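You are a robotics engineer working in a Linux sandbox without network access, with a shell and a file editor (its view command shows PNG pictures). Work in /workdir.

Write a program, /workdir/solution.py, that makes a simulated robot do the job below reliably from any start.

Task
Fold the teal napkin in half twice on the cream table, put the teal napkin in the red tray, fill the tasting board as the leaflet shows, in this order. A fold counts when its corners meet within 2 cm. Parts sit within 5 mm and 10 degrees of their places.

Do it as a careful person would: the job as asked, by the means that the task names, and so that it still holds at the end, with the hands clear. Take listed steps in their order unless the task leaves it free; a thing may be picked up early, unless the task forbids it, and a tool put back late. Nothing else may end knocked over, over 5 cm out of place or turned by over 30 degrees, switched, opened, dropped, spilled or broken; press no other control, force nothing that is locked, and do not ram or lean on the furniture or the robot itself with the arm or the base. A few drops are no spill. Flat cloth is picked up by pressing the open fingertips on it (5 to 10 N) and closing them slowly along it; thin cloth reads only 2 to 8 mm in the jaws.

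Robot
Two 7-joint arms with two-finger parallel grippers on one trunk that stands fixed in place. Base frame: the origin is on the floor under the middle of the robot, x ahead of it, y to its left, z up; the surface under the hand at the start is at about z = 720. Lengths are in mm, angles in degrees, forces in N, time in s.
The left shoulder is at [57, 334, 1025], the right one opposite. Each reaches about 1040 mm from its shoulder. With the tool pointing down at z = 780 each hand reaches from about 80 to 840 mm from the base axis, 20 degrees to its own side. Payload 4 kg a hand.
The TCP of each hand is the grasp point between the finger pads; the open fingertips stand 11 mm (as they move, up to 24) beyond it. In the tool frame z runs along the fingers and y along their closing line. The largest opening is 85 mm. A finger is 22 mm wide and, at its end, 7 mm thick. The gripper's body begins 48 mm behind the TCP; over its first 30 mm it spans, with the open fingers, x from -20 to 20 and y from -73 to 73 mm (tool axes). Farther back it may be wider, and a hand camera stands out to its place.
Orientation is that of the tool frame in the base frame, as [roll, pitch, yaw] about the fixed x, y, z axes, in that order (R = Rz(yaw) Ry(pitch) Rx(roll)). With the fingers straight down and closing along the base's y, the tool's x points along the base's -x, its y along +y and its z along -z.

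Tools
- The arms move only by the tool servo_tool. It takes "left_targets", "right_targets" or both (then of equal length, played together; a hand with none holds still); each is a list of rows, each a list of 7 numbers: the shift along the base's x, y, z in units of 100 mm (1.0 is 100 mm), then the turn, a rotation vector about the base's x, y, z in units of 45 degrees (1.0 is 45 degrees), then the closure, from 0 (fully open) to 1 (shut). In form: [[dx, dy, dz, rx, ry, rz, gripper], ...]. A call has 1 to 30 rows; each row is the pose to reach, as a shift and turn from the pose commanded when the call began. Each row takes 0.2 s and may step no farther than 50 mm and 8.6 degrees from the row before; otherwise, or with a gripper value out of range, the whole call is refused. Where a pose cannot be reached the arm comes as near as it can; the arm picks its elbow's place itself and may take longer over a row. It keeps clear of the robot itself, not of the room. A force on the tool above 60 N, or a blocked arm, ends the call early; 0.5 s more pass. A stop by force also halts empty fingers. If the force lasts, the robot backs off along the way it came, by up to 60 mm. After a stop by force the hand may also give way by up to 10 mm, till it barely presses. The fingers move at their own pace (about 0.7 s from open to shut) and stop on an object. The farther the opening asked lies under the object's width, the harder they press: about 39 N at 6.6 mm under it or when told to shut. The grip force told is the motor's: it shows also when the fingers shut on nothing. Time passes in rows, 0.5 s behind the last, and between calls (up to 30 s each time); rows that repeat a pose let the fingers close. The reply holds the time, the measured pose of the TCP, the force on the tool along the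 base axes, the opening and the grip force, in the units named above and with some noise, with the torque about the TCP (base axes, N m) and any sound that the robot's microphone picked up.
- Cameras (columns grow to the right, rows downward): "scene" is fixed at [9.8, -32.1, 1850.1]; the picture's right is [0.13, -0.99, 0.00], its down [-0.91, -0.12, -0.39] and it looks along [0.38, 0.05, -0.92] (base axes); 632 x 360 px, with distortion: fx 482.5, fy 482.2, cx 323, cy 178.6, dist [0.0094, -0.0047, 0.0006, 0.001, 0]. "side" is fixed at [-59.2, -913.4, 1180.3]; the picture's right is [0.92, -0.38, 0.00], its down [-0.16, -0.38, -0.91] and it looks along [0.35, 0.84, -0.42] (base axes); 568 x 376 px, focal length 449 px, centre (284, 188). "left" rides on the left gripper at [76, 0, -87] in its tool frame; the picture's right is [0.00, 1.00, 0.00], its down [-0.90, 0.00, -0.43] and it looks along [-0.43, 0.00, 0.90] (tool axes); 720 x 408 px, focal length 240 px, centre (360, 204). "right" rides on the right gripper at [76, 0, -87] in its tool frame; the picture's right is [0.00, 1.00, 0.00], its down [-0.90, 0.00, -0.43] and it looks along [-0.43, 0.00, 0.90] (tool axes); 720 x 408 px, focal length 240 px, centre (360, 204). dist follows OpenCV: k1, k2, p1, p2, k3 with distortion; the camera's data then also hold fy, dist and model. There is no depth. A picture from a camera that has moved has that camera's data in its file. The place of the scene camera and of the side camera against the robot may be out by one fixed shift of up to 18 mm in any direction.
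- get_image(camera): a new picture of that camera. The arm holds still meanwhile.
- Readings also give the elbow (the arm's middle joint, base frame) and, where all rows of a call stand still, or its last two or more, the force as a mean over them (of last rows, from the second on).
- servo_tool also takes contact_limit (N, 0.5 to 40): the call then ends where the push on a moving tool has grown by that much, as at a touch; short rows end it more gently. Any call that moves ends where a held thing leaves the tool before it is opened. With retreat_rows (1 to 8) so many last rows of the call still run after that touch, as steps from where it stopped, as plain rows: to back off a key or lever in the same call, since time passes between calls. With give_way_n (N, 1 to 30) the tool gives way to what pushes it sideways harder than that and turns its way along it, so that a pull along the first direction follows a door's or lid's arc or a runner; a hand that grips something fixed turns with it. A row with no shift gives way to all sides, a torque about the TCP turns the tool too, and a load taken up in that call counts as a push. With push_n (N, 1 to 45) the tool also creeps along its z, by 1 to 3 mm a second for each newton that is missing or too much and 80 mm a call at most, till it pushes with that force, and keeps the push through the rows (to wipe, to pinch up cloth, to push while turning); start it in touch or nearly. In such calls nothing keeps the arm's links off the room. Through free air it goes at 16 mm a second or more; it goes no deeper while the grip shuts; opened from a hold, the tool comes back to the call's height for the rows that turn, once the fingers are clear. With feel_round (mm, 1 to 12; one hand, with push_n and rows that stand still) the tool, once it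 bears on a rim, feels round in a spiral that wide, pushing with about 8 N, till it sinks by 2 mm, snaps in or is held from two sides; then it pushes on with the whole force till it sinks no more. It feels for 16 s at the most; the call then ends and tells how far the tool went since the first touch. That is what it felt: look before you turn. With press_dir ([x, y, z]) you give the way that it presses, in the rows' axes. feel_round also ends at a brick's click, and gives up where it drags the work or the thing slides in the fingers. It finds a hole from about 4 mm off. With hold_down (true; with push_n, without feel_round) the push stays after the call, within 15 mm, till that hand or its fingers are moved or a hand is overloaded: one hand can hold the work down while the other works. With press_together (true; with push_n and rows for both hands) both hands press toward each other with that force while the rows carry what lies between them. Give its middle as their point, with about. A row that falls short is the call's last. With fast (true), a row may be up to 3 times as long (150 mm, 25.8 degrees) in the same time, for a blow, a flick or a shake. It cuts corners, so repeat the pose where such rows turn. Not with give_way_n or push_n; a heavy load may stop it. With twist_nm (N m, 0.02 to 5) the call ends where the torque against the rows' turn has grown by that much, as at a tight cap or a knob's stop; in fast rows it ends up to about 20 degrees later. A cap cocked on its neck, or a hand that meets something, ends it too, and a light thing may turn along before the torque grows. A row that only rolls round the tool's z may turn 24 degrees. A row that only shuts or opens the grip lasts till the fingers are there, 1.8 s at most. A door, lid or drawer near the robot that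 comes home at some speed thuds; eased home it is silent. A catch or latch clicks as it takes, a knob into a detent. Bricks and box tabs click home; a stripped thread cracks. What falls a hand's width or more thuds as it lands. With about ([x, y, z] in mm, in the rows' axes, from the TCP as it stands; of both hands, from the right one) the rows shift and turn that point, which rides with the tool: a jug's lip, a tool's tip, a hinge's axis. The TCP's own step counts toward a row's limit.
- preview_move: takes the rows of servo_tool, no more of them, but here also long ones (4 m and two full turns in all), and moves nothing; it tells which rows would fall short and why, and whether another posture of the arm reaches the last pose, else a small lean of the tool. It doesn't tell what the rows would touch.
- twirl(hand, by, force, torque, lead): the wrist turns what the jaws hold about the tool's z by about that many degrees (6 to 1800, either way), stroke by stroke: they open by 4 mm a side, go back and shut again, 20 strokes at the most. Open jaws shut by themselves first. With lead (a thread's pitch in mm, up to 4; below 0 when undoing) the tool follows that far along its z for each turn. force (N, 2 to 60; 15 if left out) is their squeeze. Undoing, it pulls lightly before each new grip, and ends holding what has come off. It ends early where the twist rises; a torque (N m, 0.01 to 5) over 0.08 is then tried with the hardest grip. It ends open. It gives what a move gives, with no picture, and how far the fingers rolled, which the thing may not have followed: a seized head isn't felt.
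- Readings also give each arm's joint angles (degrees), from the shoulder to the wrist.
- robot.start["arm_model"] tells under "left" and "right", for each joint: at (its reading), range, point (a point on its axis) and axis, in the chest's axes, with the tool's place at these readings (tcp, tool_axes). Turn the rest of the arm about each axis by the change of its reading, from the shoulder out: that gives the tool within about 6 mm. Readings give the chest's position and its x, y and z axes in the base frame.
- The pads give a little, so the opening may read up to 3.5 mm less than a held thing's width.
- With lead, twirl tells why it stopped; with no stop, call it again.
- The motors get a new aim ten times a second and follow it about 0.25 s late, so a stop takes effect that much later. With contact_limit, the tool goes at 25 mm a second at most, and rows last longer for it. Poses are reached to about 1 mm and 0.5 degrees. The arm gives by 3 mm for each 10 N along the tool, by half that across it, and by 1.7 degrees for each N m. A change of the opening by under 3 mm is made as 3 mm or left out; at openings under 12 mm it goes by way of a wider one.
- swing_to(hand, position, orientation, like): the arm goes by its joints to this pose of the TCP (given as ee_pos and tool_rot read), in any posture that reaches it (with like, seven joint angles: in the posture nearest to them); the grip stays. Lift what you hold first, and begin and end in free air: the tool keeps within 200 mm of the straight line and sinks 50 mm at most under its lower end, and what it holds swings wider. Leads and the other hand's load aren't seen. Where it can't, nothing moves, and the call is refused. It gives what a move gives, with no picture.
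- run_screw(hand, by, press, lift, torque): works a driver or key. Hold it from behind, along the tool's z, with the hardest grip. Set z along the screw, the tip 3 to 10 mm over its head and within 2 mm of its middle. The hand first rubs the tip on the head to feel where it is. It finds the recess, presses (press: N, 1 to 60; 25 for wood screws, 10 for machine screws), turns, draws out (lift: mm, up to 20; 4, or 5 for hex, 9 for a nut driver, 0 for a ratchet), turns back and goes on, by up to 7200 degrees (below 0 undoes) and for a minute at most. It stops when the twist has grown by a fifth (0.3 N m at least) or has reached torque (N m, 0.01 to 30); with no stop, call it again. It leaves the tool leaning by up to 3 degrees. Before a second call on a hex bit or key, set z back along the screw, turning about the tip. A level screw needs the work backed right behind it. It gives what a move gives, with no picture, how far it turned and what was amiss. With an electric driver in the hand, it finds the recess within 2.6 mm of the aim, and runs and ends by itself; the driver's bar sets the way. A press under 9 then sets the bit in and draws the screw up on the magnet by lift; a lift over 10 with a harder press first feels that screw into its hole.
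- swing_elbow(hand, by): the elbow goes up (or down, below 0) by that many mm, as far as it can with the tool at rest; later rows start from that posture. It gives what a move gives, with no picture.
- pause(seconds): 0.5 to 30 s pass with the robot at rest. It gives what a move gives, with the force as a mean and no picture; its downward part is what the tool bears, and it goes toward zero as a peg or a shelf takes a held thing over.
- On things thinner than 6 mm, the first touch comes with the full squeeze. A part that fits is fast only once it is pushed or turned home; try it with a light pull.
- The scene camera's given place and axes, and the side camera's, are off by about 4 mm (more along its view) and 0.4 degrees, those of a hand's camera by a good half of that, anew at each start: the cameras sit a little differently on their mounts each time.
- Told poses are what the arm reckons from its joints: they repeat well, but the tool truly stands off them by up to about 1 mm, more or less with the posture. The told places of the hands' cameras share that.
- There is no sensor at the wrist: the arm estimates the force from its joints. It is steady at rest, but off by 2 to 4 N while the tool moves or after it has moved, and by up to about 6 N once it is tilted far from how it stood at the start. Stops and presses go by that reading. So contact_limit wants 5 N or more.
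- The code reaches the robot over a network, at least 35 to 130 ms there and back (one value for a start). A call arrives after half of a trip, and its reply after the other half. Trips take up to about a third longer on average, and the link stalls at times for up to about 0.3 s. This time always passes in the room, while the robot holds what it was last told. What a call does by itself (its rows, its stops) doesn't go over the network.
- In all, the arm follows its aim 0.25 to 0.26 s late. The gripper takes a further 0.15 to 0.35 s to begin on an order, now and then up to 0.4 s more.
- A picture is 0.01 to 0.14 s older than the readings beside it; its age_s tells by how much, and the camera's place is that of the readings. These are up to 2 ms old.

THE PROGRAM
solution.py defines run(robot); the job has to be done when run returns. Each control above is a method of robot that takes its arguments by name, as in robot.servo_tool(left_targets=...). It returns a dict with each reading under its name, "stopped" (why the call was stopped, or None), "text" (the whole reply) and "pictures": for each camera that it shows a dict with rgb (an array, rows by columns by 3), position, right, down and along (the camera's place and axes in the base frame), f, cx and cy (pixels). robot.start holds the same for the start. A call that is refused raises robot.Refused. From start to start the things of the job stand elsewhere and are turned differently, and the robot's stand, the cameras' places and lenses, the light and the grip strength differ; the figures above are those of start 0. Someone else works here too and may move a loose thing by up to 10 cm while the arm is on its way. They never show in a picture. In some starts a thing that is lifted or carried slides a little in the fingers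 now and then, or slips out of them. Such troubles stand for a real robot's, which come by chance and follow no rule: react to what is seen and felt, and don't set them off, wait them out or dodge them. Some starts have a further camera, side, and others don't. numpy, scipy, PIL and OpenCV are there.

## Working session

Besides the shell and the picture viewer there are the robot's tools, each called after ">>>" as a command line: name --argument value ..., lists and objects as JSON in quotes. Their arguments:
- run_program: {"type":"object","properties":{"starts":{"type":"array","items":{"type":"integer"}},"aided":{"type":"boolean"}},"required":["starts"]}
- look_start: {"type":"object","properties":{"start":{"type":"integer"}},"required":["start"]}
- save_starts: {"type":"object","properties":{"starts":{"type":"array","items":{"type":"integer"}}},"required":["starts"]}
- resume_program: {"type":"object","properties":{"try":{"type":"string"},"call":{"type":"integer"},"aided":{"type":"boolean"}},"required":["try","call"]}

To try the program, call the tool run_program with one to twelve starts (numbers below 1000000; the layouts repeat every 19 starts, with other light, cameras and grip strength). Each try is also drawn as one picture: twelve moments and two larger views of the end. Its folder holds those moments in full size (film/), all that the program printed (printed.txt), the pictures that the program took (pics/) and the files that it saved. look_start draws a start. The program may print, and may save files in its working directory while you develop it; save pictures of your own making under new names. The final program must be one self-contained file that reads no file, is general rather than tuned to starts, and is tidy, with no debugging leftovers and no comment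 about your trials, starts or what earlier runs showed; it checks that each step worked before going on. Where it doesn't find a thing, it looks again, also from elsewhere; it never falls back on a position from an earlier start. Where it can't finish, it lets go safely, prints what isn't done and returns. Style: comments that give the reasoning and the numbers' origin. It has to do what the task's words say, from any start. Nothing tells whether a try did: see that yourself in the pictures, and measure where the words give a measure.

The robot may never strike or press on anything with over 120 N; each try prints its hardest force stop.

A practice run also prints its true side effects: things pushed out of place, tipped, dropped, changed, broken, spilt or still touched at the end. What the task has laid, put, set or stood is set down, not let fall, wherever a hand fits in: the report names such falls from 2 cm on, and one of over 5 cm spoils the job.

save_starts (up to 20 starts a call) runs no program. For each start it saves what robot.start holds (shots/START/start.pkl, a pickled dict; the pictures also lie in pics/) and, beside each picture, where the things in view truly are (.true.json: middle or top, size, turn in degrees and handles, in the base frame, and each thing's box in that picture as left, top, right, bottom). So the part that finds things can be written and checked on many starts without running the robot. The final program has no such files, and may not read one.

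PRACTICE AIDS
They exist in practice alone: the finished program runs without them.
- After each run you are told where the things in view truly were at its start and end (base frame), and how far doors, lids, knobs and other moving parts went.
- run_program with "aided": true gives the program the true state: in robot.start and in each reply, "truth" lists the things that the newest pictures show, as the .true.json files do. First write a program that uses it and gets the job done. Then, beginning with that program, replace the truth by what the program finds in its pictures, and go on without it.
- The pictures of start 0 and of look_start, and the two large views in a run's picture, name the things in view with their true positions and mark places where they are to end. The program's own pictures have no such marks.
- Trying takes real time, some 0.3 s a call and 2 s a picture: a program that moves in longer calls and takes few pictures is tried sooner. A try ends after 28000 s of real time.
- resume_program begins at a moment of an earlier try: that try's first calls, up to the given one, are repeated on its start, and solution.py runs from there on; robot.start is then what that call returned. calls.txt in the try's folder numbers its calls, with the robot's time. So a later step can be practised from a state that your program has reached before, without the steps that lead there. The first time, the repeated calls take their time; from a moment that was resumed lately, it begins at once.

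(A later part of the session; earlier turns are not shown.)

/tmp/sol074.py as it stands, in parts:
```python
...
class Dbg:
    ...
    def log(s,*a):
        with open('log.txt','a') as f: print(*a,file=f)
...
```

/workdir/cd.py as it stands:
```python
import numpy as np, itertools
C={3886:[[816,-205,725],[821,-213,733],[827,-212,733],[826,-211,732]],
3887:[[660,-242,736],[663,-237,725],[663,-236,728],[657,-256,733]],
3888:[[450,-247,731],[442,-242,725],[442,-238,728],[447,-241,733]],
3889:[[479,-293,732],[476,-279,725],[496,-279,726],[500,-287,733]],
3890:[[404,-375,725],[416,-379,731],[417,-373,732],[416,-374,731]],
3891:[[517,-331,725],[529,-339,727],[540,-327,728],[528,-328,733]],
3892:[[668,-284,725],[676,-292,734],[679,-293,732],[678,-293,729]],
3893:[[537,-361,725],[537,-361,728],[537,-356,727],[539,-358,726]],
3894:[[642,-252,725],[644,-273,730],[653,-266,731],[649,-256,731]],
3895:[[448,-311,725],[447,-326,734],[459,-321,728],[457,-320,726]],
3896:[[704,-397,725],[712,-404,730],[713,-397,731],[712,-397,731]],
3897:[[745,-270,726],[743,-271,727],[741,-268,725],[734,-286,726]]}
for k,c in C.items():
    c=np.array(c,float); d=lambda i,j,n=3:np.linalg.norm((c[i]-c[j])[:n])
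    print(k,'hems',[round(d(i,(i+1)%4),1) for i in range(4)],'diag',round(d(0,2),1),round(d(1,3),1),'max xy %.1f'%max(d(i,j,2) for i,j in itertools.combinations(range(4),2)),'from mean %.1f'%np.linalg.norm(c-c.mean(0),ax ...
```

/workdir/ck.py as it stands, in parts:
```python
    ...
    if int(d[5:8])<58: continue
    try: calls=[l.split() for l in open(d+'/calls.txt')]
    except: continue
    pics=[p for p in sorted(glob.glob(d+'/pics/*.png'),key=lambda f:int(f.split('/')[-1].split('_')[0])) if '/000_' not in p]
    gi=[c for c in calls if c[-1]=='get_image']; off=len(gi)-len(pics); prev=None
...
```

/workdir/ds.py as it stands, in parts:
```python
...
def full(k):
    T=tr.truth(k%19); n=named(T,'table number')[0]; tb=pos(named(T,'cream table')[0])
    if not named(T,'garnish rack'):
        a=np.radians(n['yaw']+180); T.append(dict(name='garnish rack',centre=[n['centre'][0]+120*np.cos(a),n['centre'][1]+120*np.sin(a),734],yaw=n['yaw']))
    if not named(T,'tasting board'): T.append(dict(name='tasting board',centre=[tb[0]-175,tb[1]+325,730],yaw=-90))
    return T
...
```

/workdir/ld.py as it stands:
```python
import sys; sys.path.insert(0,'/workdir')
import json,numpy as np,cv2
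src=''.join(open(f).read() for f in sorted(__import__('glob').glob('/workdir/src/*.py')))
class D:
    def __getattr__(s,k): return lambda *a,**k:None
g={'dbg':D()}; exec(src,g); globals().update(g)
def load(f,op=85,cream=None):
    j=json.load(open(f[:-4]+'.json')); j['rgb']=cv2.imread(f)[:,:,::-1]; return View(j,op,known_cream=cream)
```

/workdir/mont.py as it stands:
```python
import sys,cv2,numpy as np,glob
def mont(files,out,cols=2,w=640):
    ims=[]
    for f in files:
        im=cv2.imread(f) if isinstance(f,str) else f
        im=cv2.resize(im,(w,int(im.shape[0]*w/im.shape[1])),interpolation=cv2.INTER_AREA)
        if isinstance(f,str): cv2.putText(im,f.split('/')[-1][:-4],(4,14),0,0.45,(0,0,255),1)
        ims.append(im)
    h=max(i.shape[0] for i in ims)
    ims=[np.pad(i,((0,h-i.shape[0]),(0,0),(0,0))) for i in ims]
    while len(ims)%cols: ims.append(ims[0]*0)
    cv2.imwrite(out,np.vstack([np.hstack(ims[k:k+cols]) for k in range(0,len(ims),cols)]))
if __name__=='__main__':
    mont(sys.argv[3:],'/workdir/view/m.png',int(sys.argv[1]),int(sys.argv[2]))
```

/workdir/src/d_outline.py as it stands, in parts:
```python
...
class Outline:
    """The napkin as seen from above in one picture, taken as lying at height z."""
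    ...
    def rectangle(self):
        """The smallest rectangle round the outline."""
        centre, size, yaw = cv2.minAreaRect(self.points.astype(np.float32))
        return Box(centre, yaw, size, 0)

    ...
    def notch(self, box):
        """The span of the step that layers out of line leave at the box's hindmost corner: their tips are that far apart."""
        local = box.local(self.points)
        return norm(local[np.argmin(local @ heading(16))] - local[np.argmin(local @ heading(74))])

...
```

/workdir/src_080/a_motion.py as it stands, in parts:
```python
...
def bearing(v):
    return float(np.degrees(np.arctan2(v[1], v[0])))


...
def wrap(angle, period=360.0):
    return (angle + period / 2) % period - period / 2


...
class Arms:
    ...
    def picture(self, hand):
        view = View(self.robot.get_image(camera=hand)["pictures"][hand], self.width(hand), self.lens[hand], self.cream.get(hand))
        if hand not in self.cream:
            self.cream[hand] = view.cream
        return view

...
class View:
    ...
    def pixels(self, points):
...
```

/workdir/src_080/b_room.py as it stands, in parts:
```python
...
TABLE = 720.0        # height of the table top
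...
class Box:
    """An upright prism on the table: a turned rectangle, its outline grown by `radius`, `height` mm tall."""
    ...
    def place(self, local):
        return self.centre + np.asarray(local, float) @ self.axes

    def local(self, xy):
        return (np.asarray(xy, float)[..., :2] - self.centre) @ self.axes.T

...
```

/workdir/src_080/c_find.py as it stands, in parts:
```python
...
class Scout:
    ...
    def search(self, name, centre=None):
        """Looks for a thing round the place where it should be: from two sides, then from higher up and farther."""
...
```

View /workdir/runs/080_start3896/film.png

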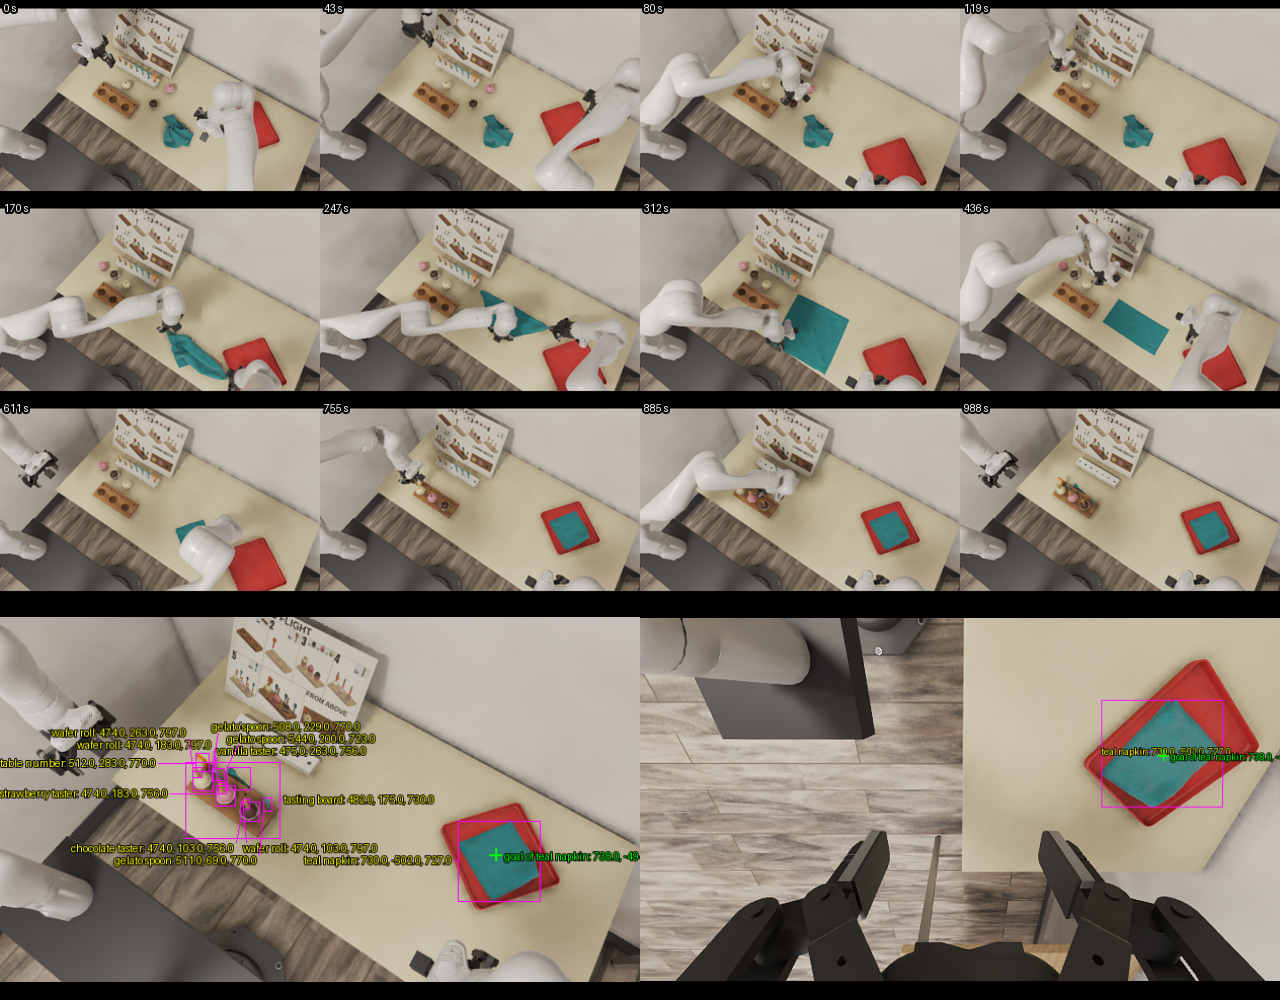

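View /workdir/runs/080_start3890/film.png

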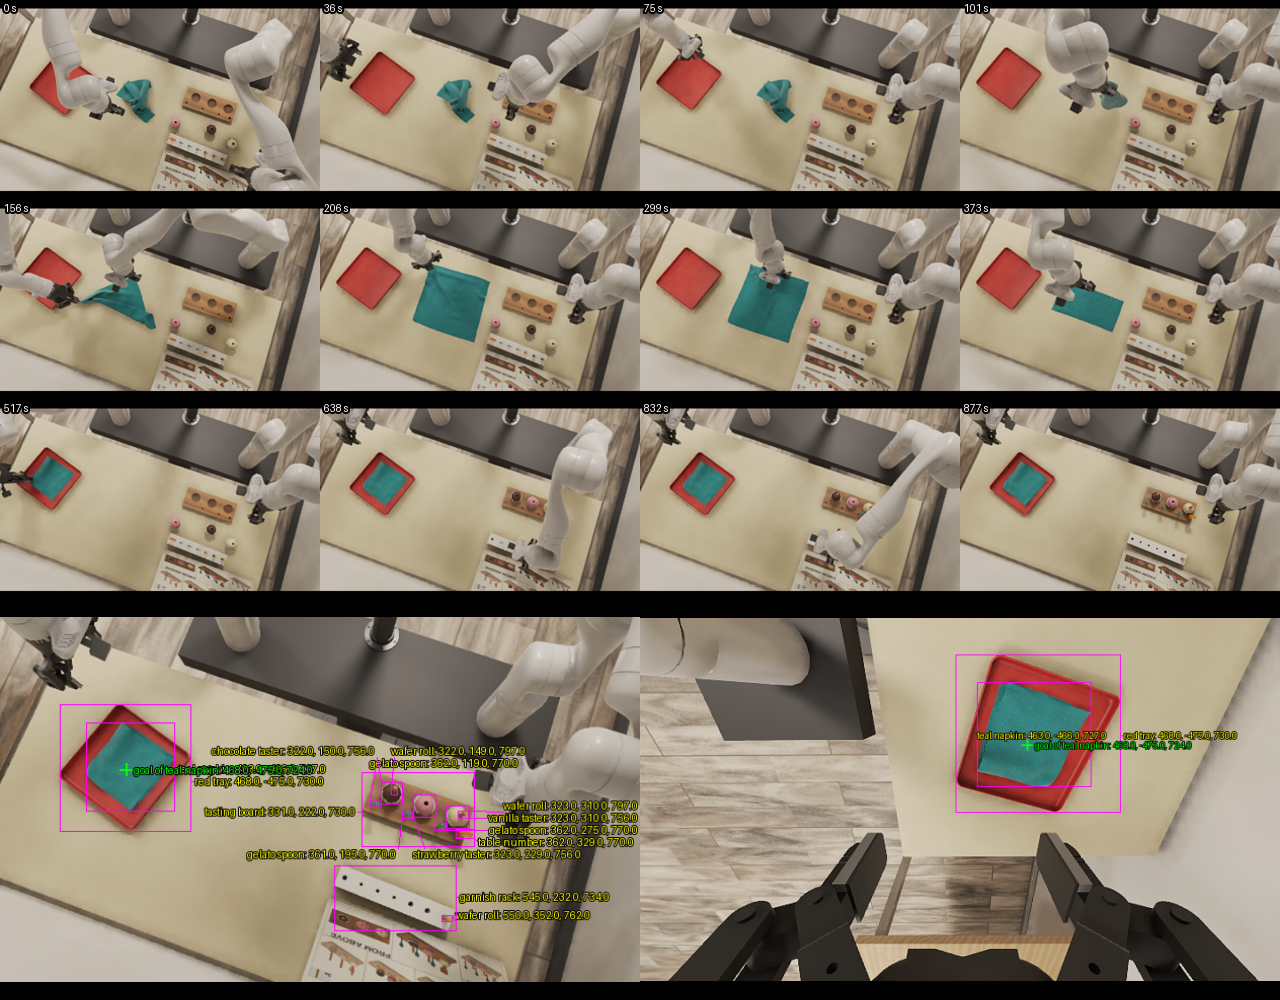

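```bash
cd /workdir; ls exp; grep -l "retrieve\|drop" exp/*.py; cat > sf2.py <<'E'
from ld import *
import mont,re,glob
ims=[]
class R: things={}
for s in range(3886,3898):
    d=f'runs/080_start{s}'; calls=[l.split() for l in open(d+'/calls.txt')]
    pics=[f for f in sorted(glob.glob(d+'/pics/*.png'),key=lambda f:int(f.split('/')[-1].split('_')[0])) if '/000_' not in f]
    gi=[float(c[1]) for c in calls if c[-1]=='get_image']; off=len(gi)-len(pics)
    T=list(zip(gi[off:],pics)); P=open(d+'/printed.txt').read()
    t1=float(re.findall(r'(\d+) s: (?:finished folding|the corners of the second)',P)[-1]); t2=float(re.search(r'(\d+) s: finished putting the napkin',P)[1])
    for t,tag in ((t1,'a'),(t2,'b')):
        f=[f for tt,f in T if tt<t+0.6 and 'right' in f][-1]
        v=load(f); o=Outline(v,R,TABLE+6); b=o.rectangle()
        if tag=='a': turns=round(wrap(0-b.yaw)/90)
        else:
            own=np.array({3886:(822,-210),3887:(661,-243),3888:(445,-242),3889:(488,-284),3890:(413,-375),3891:(528,-331),3892:(675,-290),3893:(537,-359),3894:(647,-262),3895:(453,-320),3896:(710,-399),3897:(741,-274)}[s])
            turns=round(wrap(bearing(own-b.centre)+135-b.yaw)/90)
        b=Box(b.centre,b.yaw+90*turns,b.size[::-1] if turns%2 else b.size,0)
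        xs=np.linspace(100,-100,260); G=b.place(np.stack(np.meshgrid(xs,xs,indexing='ij'),-1).reshape(-1,2))
        uv=np.asarray(v.pixels(np.c_[G,np.full(len(G),TABLE+6)]),np.float32).reshape(260,260,2)
        im=cv2.remap(cv2.imread(f),uv[...,0],uv[...,1],cv2.INTER_CUBIC); im=np.clip(im*1.4,0,255).astype(np.uint8)
        txt=f'{s}{tag} {b.size.round()} f{o.area/b.size.prod():.3f} n{o.notch(b):.0f}'; print(txt,round(b.yaw),end=' | ')
        cv2.putText(im,txt,(2,12),0,0.42,(0,0,0),1); ims.append(im)
    import cd
    c=np.array(cd.C[s],float); l=b.local(c); print([(l[i]-l.mean(0)).round().astype(int).tolist()+[int(c[i,2])] for i in range(4)])
mont.mont(ims,'view/m.png',6,260)
E
sed -i 's/^for k,c in C.items():/for k,c in C.items() if __name__=="__main__" else ():/' cd.py; python3 sf2.py
```

```text
common.py
e1.py
e10.py
e11.py
e12.py
e13.py
e14.py
e15.py
e16.py
e17.py
e18.py
e19.py
e2.py
e20.py
e21.py
e3.py
e4.py
e5.py
e6.py
e7.py
e8.py
e9.py
lib.py
old_napkin.txt
p1.py
q.py
r1.py
rel.py
x2.py
exp/e14.py
exp/e6.py
exp/rel.py
3886a [160. 161.] f0.972 n3 1 | 3886b [161. 162.] f0.949 n17 178 | [[7, -5, 725], [1, 3, 733], [-5, 2, 733], [-4, 1, 732]]
3887a [159. 157.] f0.969 n3 0 | 3887b [158. 155.] f0.973 n2 -168 | [[1, -1, 736], [-3, -5, 725], [-4, -6, 728], [6, 12, 733]]
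3888a [158. 160.] f0.956 n9 0 | 3888b [156. 159.] f0.964 n2 -83 | [[6, 4, 731], [0, -3, 725], [-4, -3, 728], [-1, 2, 733]]
3889a [168. 159.] f0.943 n22 3 | 3889b [172. 168.] f0.895 n22 -152 | [[12, 3, 732], [8, -10, 725], [-10, -1, 726], [-10, 8, 733]]
3890a [164. 161.] f0.970 n15 1 | 3890b [163. 167.] f0.942 n13 255 | [[2, -9, 725], [3, 4, 731], [-3, 3, 732], [-2, 2, 731]]
3891a [160. 156.] f0.965 n20 2 | 3891b [161. 170.] f0.908 n22 257 | [[2, -11, 725], [7, 2, 727], [-7, 10, 728], [-3, -1, 733]]
3892a [161. 163.] f0.965 n16 1 | 3892b [161. 165.] f0.941 n16 -157 | [[4, -9, 725], [0, 2, 734], [-2, 4, 732], [-2, 3, 729]]
3893a [161. 157.] f0.978 n2 2 | 3893b [159. 157.] f0.973 n2 269 | [[2, 0, 725], [2, 0, 728], [-3, -1, 727], [-1, 1, 726]]
3894a [158. 154.] f0.971 n4 1 | 3894b [157. 167.] f0.913 n11 -158 | [[1, -11, 725], [7, 9, 730], [-4, 6, 731], [-4, -5, 731]]
3895a [162. 165.] f0.962 n17 0 | 3895b [165. 170.] f0.926 n17 -176 | [[4, -9, 725], [6, 6, 734], [-6, 2, 728], [-4, 1, 726]]
3896a [162. 158.] f0.963 n2 1 | 3896b [163. 163.] f0.930 n4 148 | [[6, 2, 725], [-4, 4, 730], [-1, -3, 731], [-1, -2, 731]]
3897a [161. 160.] f0.970 n4 2 | 3897b [162. 158.] f0.963 n8 191 | [[-5, -3, 726], [-3, -2, 727], [-1, -6, 725], [9, 11, 726]]
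```

View /workdir/view/m.png

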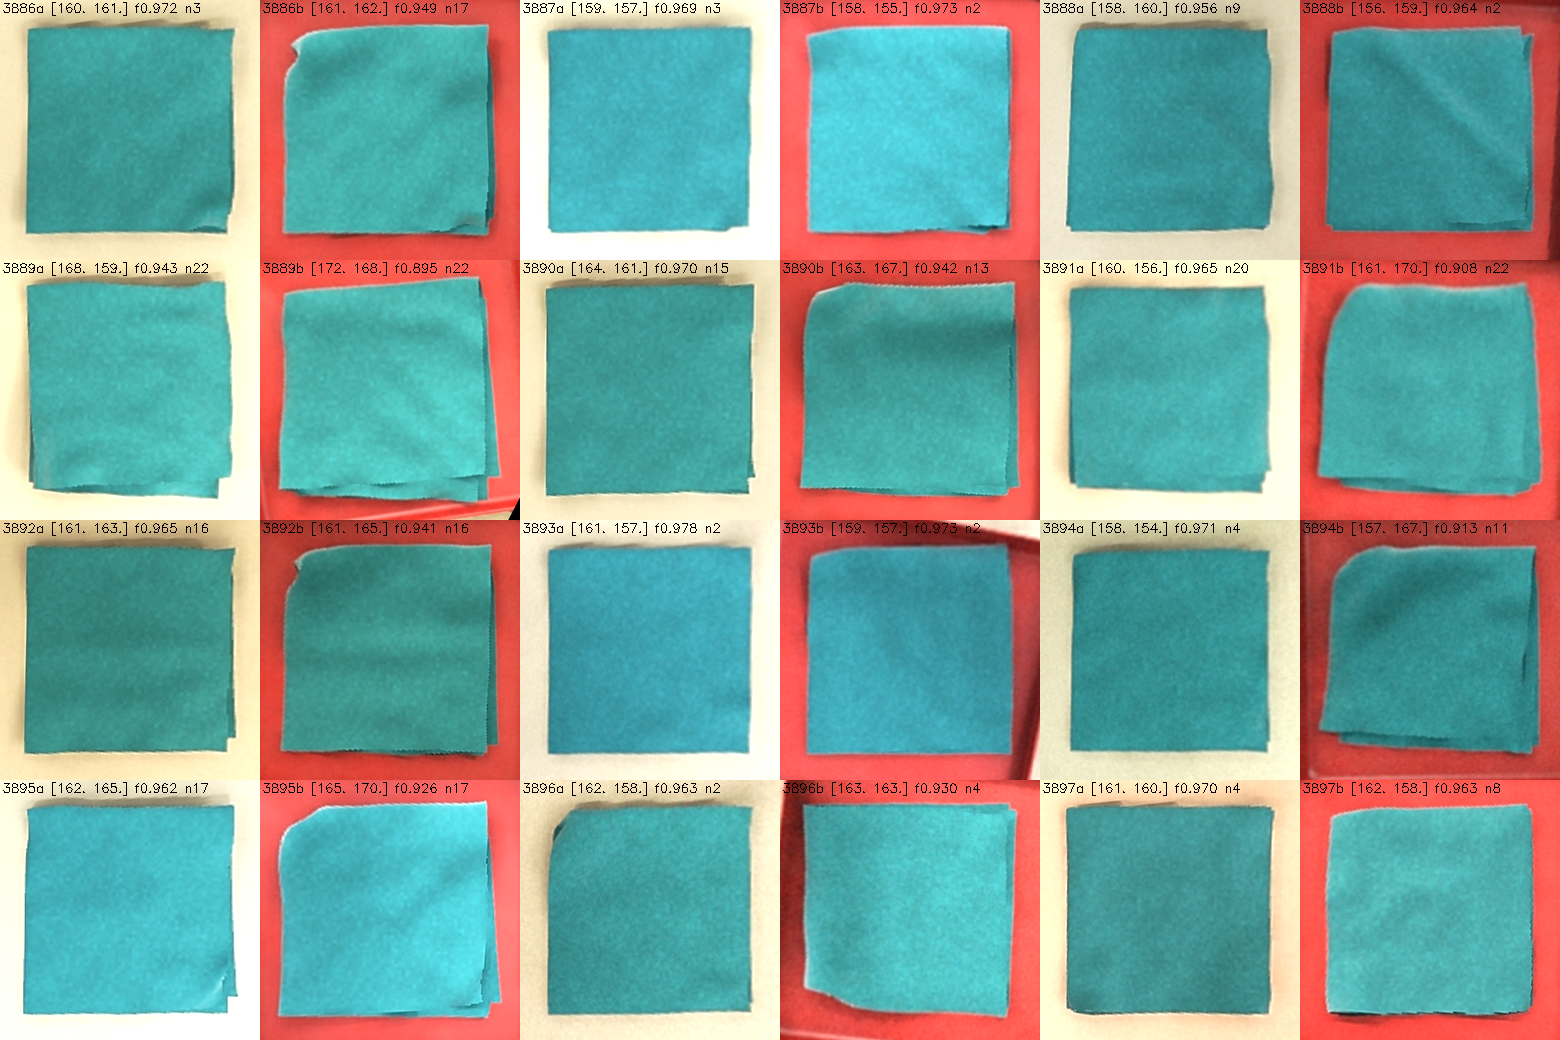

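```bash
cd /workdir; cat > sh.py <<'E'
import re,glob,numpy as np,ast
for f in sorted(glob.glob('runs/0[5-7]*/log.txt')):
    L=open(f).read().split('\n'); idx=[i for i,l in enumerate(L) if ' spine [[' in l]
    if not idx: continue
    i=idx[0]; P=lambda l:np.array(ast.literal_eval(re.search(r'\[\[.*\]\]',l)[0]),float)
    before=[l for l in L[:i] if ' look [[' in l]
    seq=[before[-1],L[i]]+[l for l in L[i:] if re.search(r' (half|drawn|look) \[\[',l)][:3]
    c0=P(seq[0]); b=np.argmin(P(seq[-1])[:,2]); out=[]
    if np.ptp(c0[:,:2],axis=0).max()>30: continue
    for l in seq:
        c=P(l)[:,:2]; d=c[b]-np.delete(c,b,0).mean(0); out.append('%s %s'%(l.split()[2],d.round().astype(int).tolist()))
    w=[l for l in L[:i] if 'pinch right' in l][-1].split()[-4:]
    print(f[5:18],*out,w)
E
python3 sh.py | tail -32; cat exp/e14.py | head -60
```

```text
063_start93/l look [-2, -7] spine [-2, -7] half [0, -6] drawn [-2, -3] look [-2, -3] ['41.0', 'w', '3.3', '17.5']
063_start95/l look [2, 1] spine [2, 0] half [1, 1] drawn [2, 4] look [2, 4] ['41.0', 'w', '2.3', '34.0']
063_start96/l look [-2, -4] spine [-2, -3] half [0, -4] drawn [0, -4] look [0, -4] ['41.0', 'w', '2.2', '42.4']
063_start97/l look [-9, 0] spine [-8, 2] half [-9, 4] drawn [-6, 7] look [-6, 6] ['41.0', 'w', '2.8', '9.4']
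063_start99/l look [-4, 0] spine [-2, 0] half [-2, -1] drawn [-1, 0] look [-1, 0] ['41.0', 'w', '2.9', '19.7']
064_start3827 look [-1, -6] spine [0, -3] half [0, -5] drawn [0, -2] look [-1, -2] ['41.0', 'w', '2.9', '30.7']
064_start3832 look [-7, 1] spine [-8, 1] half [-6, 0] drawn [-5, 2] look [-5, 2] ['41.0', 'w', '2.9', '27.4']
064_start3833 look [-4, 0] spine [-6, 3] half [-7, 5] drawn [-9, 4] look [-9, 5] ['41.0', 'w', '2.0', '32.7']
064_start3834 look [-1, -7] spine [0, -5] half [1, -6] drawn [-2, -7] look [-2, -7] ['41.0', 'w', '1.9', '42.0']
064_start3836 look [0, -16] spine [-2, -16] half [-5, -10] drawn [-7, -9] look [-8, -8] ['41.0', 'w', '3.3', '6.8']
064_start3841 look [-8, 18] spine [-5, 21] half [2, 26] drawn [2, 29] look [1, 29] ['41.0', 'w', '1.9', '23.3']
068_start3850 look [4, -6] spine [2, -5] half [-2, -4] drawn [-8, -5] look [-8, -6] ['41.0', 'w', '2.3', '33.5']
068_start3851 look [-5, -3] spine [-4, -3] half [-4, -1] drawn [-6, 2] look [-6, 1] ['41.0', 'w', '2.7', '44.6']
068_start3852 look [2, -4] spine [-1, -3] half [-3, 0] drawn [-6, 2] look [-6, 2] ['41.0', 'w', '2.8', '14.1']
068_start3853 look [-11, -4] spine [-12, -4] half [-26, 2] drawn [-28, 5] look [-28, 5] ['41.0', 'w', '1.6', '43.9']
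068_start3855 look [1, 3] spine [0, 4] half [1, 7] drawn [-4, 5] look [-4, 5] ['41.0', 'w', '2.9', '30.8']
068_start3856 look [14, -6] spine [10, -13] half [13, -15] drawn [12, -15] look [12, -14] ['41.0', 'w', '2.4', '35.6']
068_start3858 look [-11, -10] spine [-12, -8] half [-15, -4] drawn [-13, 0] look [-13, -1] ['41.0', 'w', '2.0', '28.2']
068_start3859 look [-13, 5] spine [-12, 11] half [-11, 21] drawn [-12, 23] look [-12, 23] ['41.0', 'w', '2.5', '33.9']
068_start3861 look [-1, 5] spine [2, 6] half [6, 10] drawn [6, 13] look [6, 13] ['41.0', 'w', '2.5', '37.4']
069_start100/ look [-1, -2] spine [0, -1] half [0, -2] drawn [-2, 2] look [-2, 2] ['41.0', 'w', '2.9', '26.8']
069_start102/ look [-1, -2] spine [-1, -2] half [1, -3] drawn [-2, -1] look [-2, -1] ['41.0', 'w', '2.3', '35.9']
069_start107/ look [-5, -3] spine [-6, -2] half [-5, -3] drawn [-3, -3] look [-2, -2] ['41.0', 'w', '2.5', '40.6']
069_start110/ look [-6, -3] spine [-6, -3] half [-5, -3] drawn [-7, -1] look [-7, -1] ['41.0', 'w', '2.0', '36.2']
069_start111/ look [-12, 6] spine [-11, 8] half [-11, 7] drawn [-13, 11] look [-12, 11] ['41.0', 'w', '2.9', '13.4']
074_start3864 look [-4, -1] spine [-4, -2] half [-3, -1] drawn [-4, 1] look [-4, 0] ['41.0', 'w', '2.9', '28.0']
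074_start3865 look [-18, -3] spine [-17, -1] half [-14, -5] drawn [-14, -2] look [-14, -2] ['41.0', 'w', '2.0', '34.0']
074_start3866 look [2, -4] spine [1, -4] half [-1, -4] drawn [-1, -1] look [-2, -2] ['41.0', 'w', '2.6', '39.6']
074_start3867 look [-2, 6] spine [-2, 6] half [-4, 6] drawn [-2, 8] look [-2, 7] ['41.0', 'w', '2.3', '24.0']
074_start3870 look [-15, 2] spine [-15, 2] half [-15, 0] drawn [-14, 0] look [-14, 0] ['41.0', 'w', '2.3', '24.8']
074_start3872 look [0, 1] spine [0, 2] half [-2, 2] drawn [-3, 4] look [-3, 4] ['41.0', 'w', '2.1', '32.8']
074_start3873 look [2, -1] spine [2, 0] half [0, -1] drawn [1, 0] look [1, 1] ['41.0', 'w', '3.2', '6.1']
run0=run; Arms=X
Dbg.now=lambda s:time.strftime("%M:%S")
def run(robot):
    k=start_no(); dbg.cap2=1100; dbg.V=dict(napkin=False,board=True); rng=np.random.default_rng(k)
    todo={'number in hole 1','wafer in '+FLAVOURS[k%3],'spoon in hole %d'%(2+k//3%3)}
    ins,ff,sv=Parts.insert,Parts.find_foot,Scout.survey
    def survey(s):
        o=sv(s); s.room.things['napkin']=Box(o.centre,0,(0,0),50,120); return o
    def insert(s,kind,name,*a): s.name=name; return ins(s,kind,name,*a)
    def find_foot(s,kind,mouth,turn):
        ff(s,kind,mouth,turn)
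        if s.name in todo:
            todo.remove(s.name); now=s.arms.pose('left'); goal=s.with_foot_at(mouth+35*UP,turn); t=rng.uniform(0.2,0.92)
            a,b,_=s.job.route('left',goal); p=a.towards(b,t); s.arms.move({'left':[a,a.towards(b,t/2),p.but(opening=30.)]},step=20,rest=3)
            log('DROP',kind,round(t,2),s.foot_place().round()); raise Setback('drop')
    ov=Parts.over; todo.add(FLAVOURS[(k+1)%3])
    def over(s,name,foot,height):
        turn=ov(s,name,foot,height)
        if name in todo:
            todo.remove(name); now=s.arms.pose('left'); off=(0,0,5) if k%2 else (95,0,-8)
            ps=[now.shifted(np.add(off,at(rng.normal(size=2)*12,0))).but(lean=42*heading(a)) for a in rng.permutation(12)*30]
            p=next((p for p in ps if s.arms.reaches('left',p) and s.arms.reaches('left',p.shifted(50*UP)) and s.room.hand_gap(p,[name])>8 and abs(norm(s.arms.extension('left',p))-520)<150),now)
            s.arms.move({'left':[now.shifted(50*UP),p.shifted(50*UP),p,p.but(opening=75.),p.but(opening=75.),p.but(opening=75.),p.but(opening=75.),p.but(opening=75.).shifted(40*UP)]},step=25,rest=3)
            log('DROP',name,s.foot_place().round()); raise Setback('drop')
        return turn
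    Parts.over=over
    Parts.insert,Parts.find_foot,Scout.survey=insert,find_foot,survey
    Tray.clear_away=lambda *a:None
    try: run0(robot)
    except Limit: log('LIMIT')
```

```bash
cd /workdir && ls && wc -l src/*.py solution.py && cat final.sh build.sh
```

```text
__pycache__
af.py
build.sh
cd.py
ck.pkl
ck.py
ck2.pkl
ck2.py
col.py
crop.py
ds.py
ed.py
exp
f2.sh
fans.py
final.sh
fs.py
geo.py
ld.py
lg.sh
lt.py
m1.py
m1b.py
m2.py
m3.py
mesh.py
mock.py
mont.py
nb.py
p78.py
p79.py
p_tmp.py
pics
pk.py
pt.py
q
rel.py
rk.py
rk2.py
rk3.py
rk4.py
rs.py
rs.sh
runs
sf.py
sf2.py
sg.py
sh.py
shots
solution.py
solution_080.py
spots.py
src
src_043
src_045
src_056
src_061
src_063
src_064
src_068
src_069
src_073
src_074
src_077
src_078
src_080
ss.py
st1.py
st2.py
st3.py
start0
sv.py
t1.py
t2.py
t3.py
t4.py
t5.py
t6.py
tr.py
tt.py
tt2.py
tv.py
unused.py
view
   417 src/a_motion.py
   245 src/b_room.py
   353 src/c_find.py
   154 src/d_outline.py
   285 src/e_cloth.py
   494 src/f_napkin.py
    81 src/f_tray.py
   495 src/g_parts.py
    45 src/h_run.py
  2500 solution.py
  5069 total
#!/bin/bash
cd /workdir; cat src/*.py | grep -v '#D$' > solution.py; python3 -m py_compile solution.py; grep -n "dbg\|#D\|open(" solution.py; wc -l solution.py; date
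#!/bin/bash
cd /workdir; cat src/*.py > solution.py; for f in "$@"; do cat exp/$f.py >> solution.py; done; python3 -m py_compile solution.py; date
```

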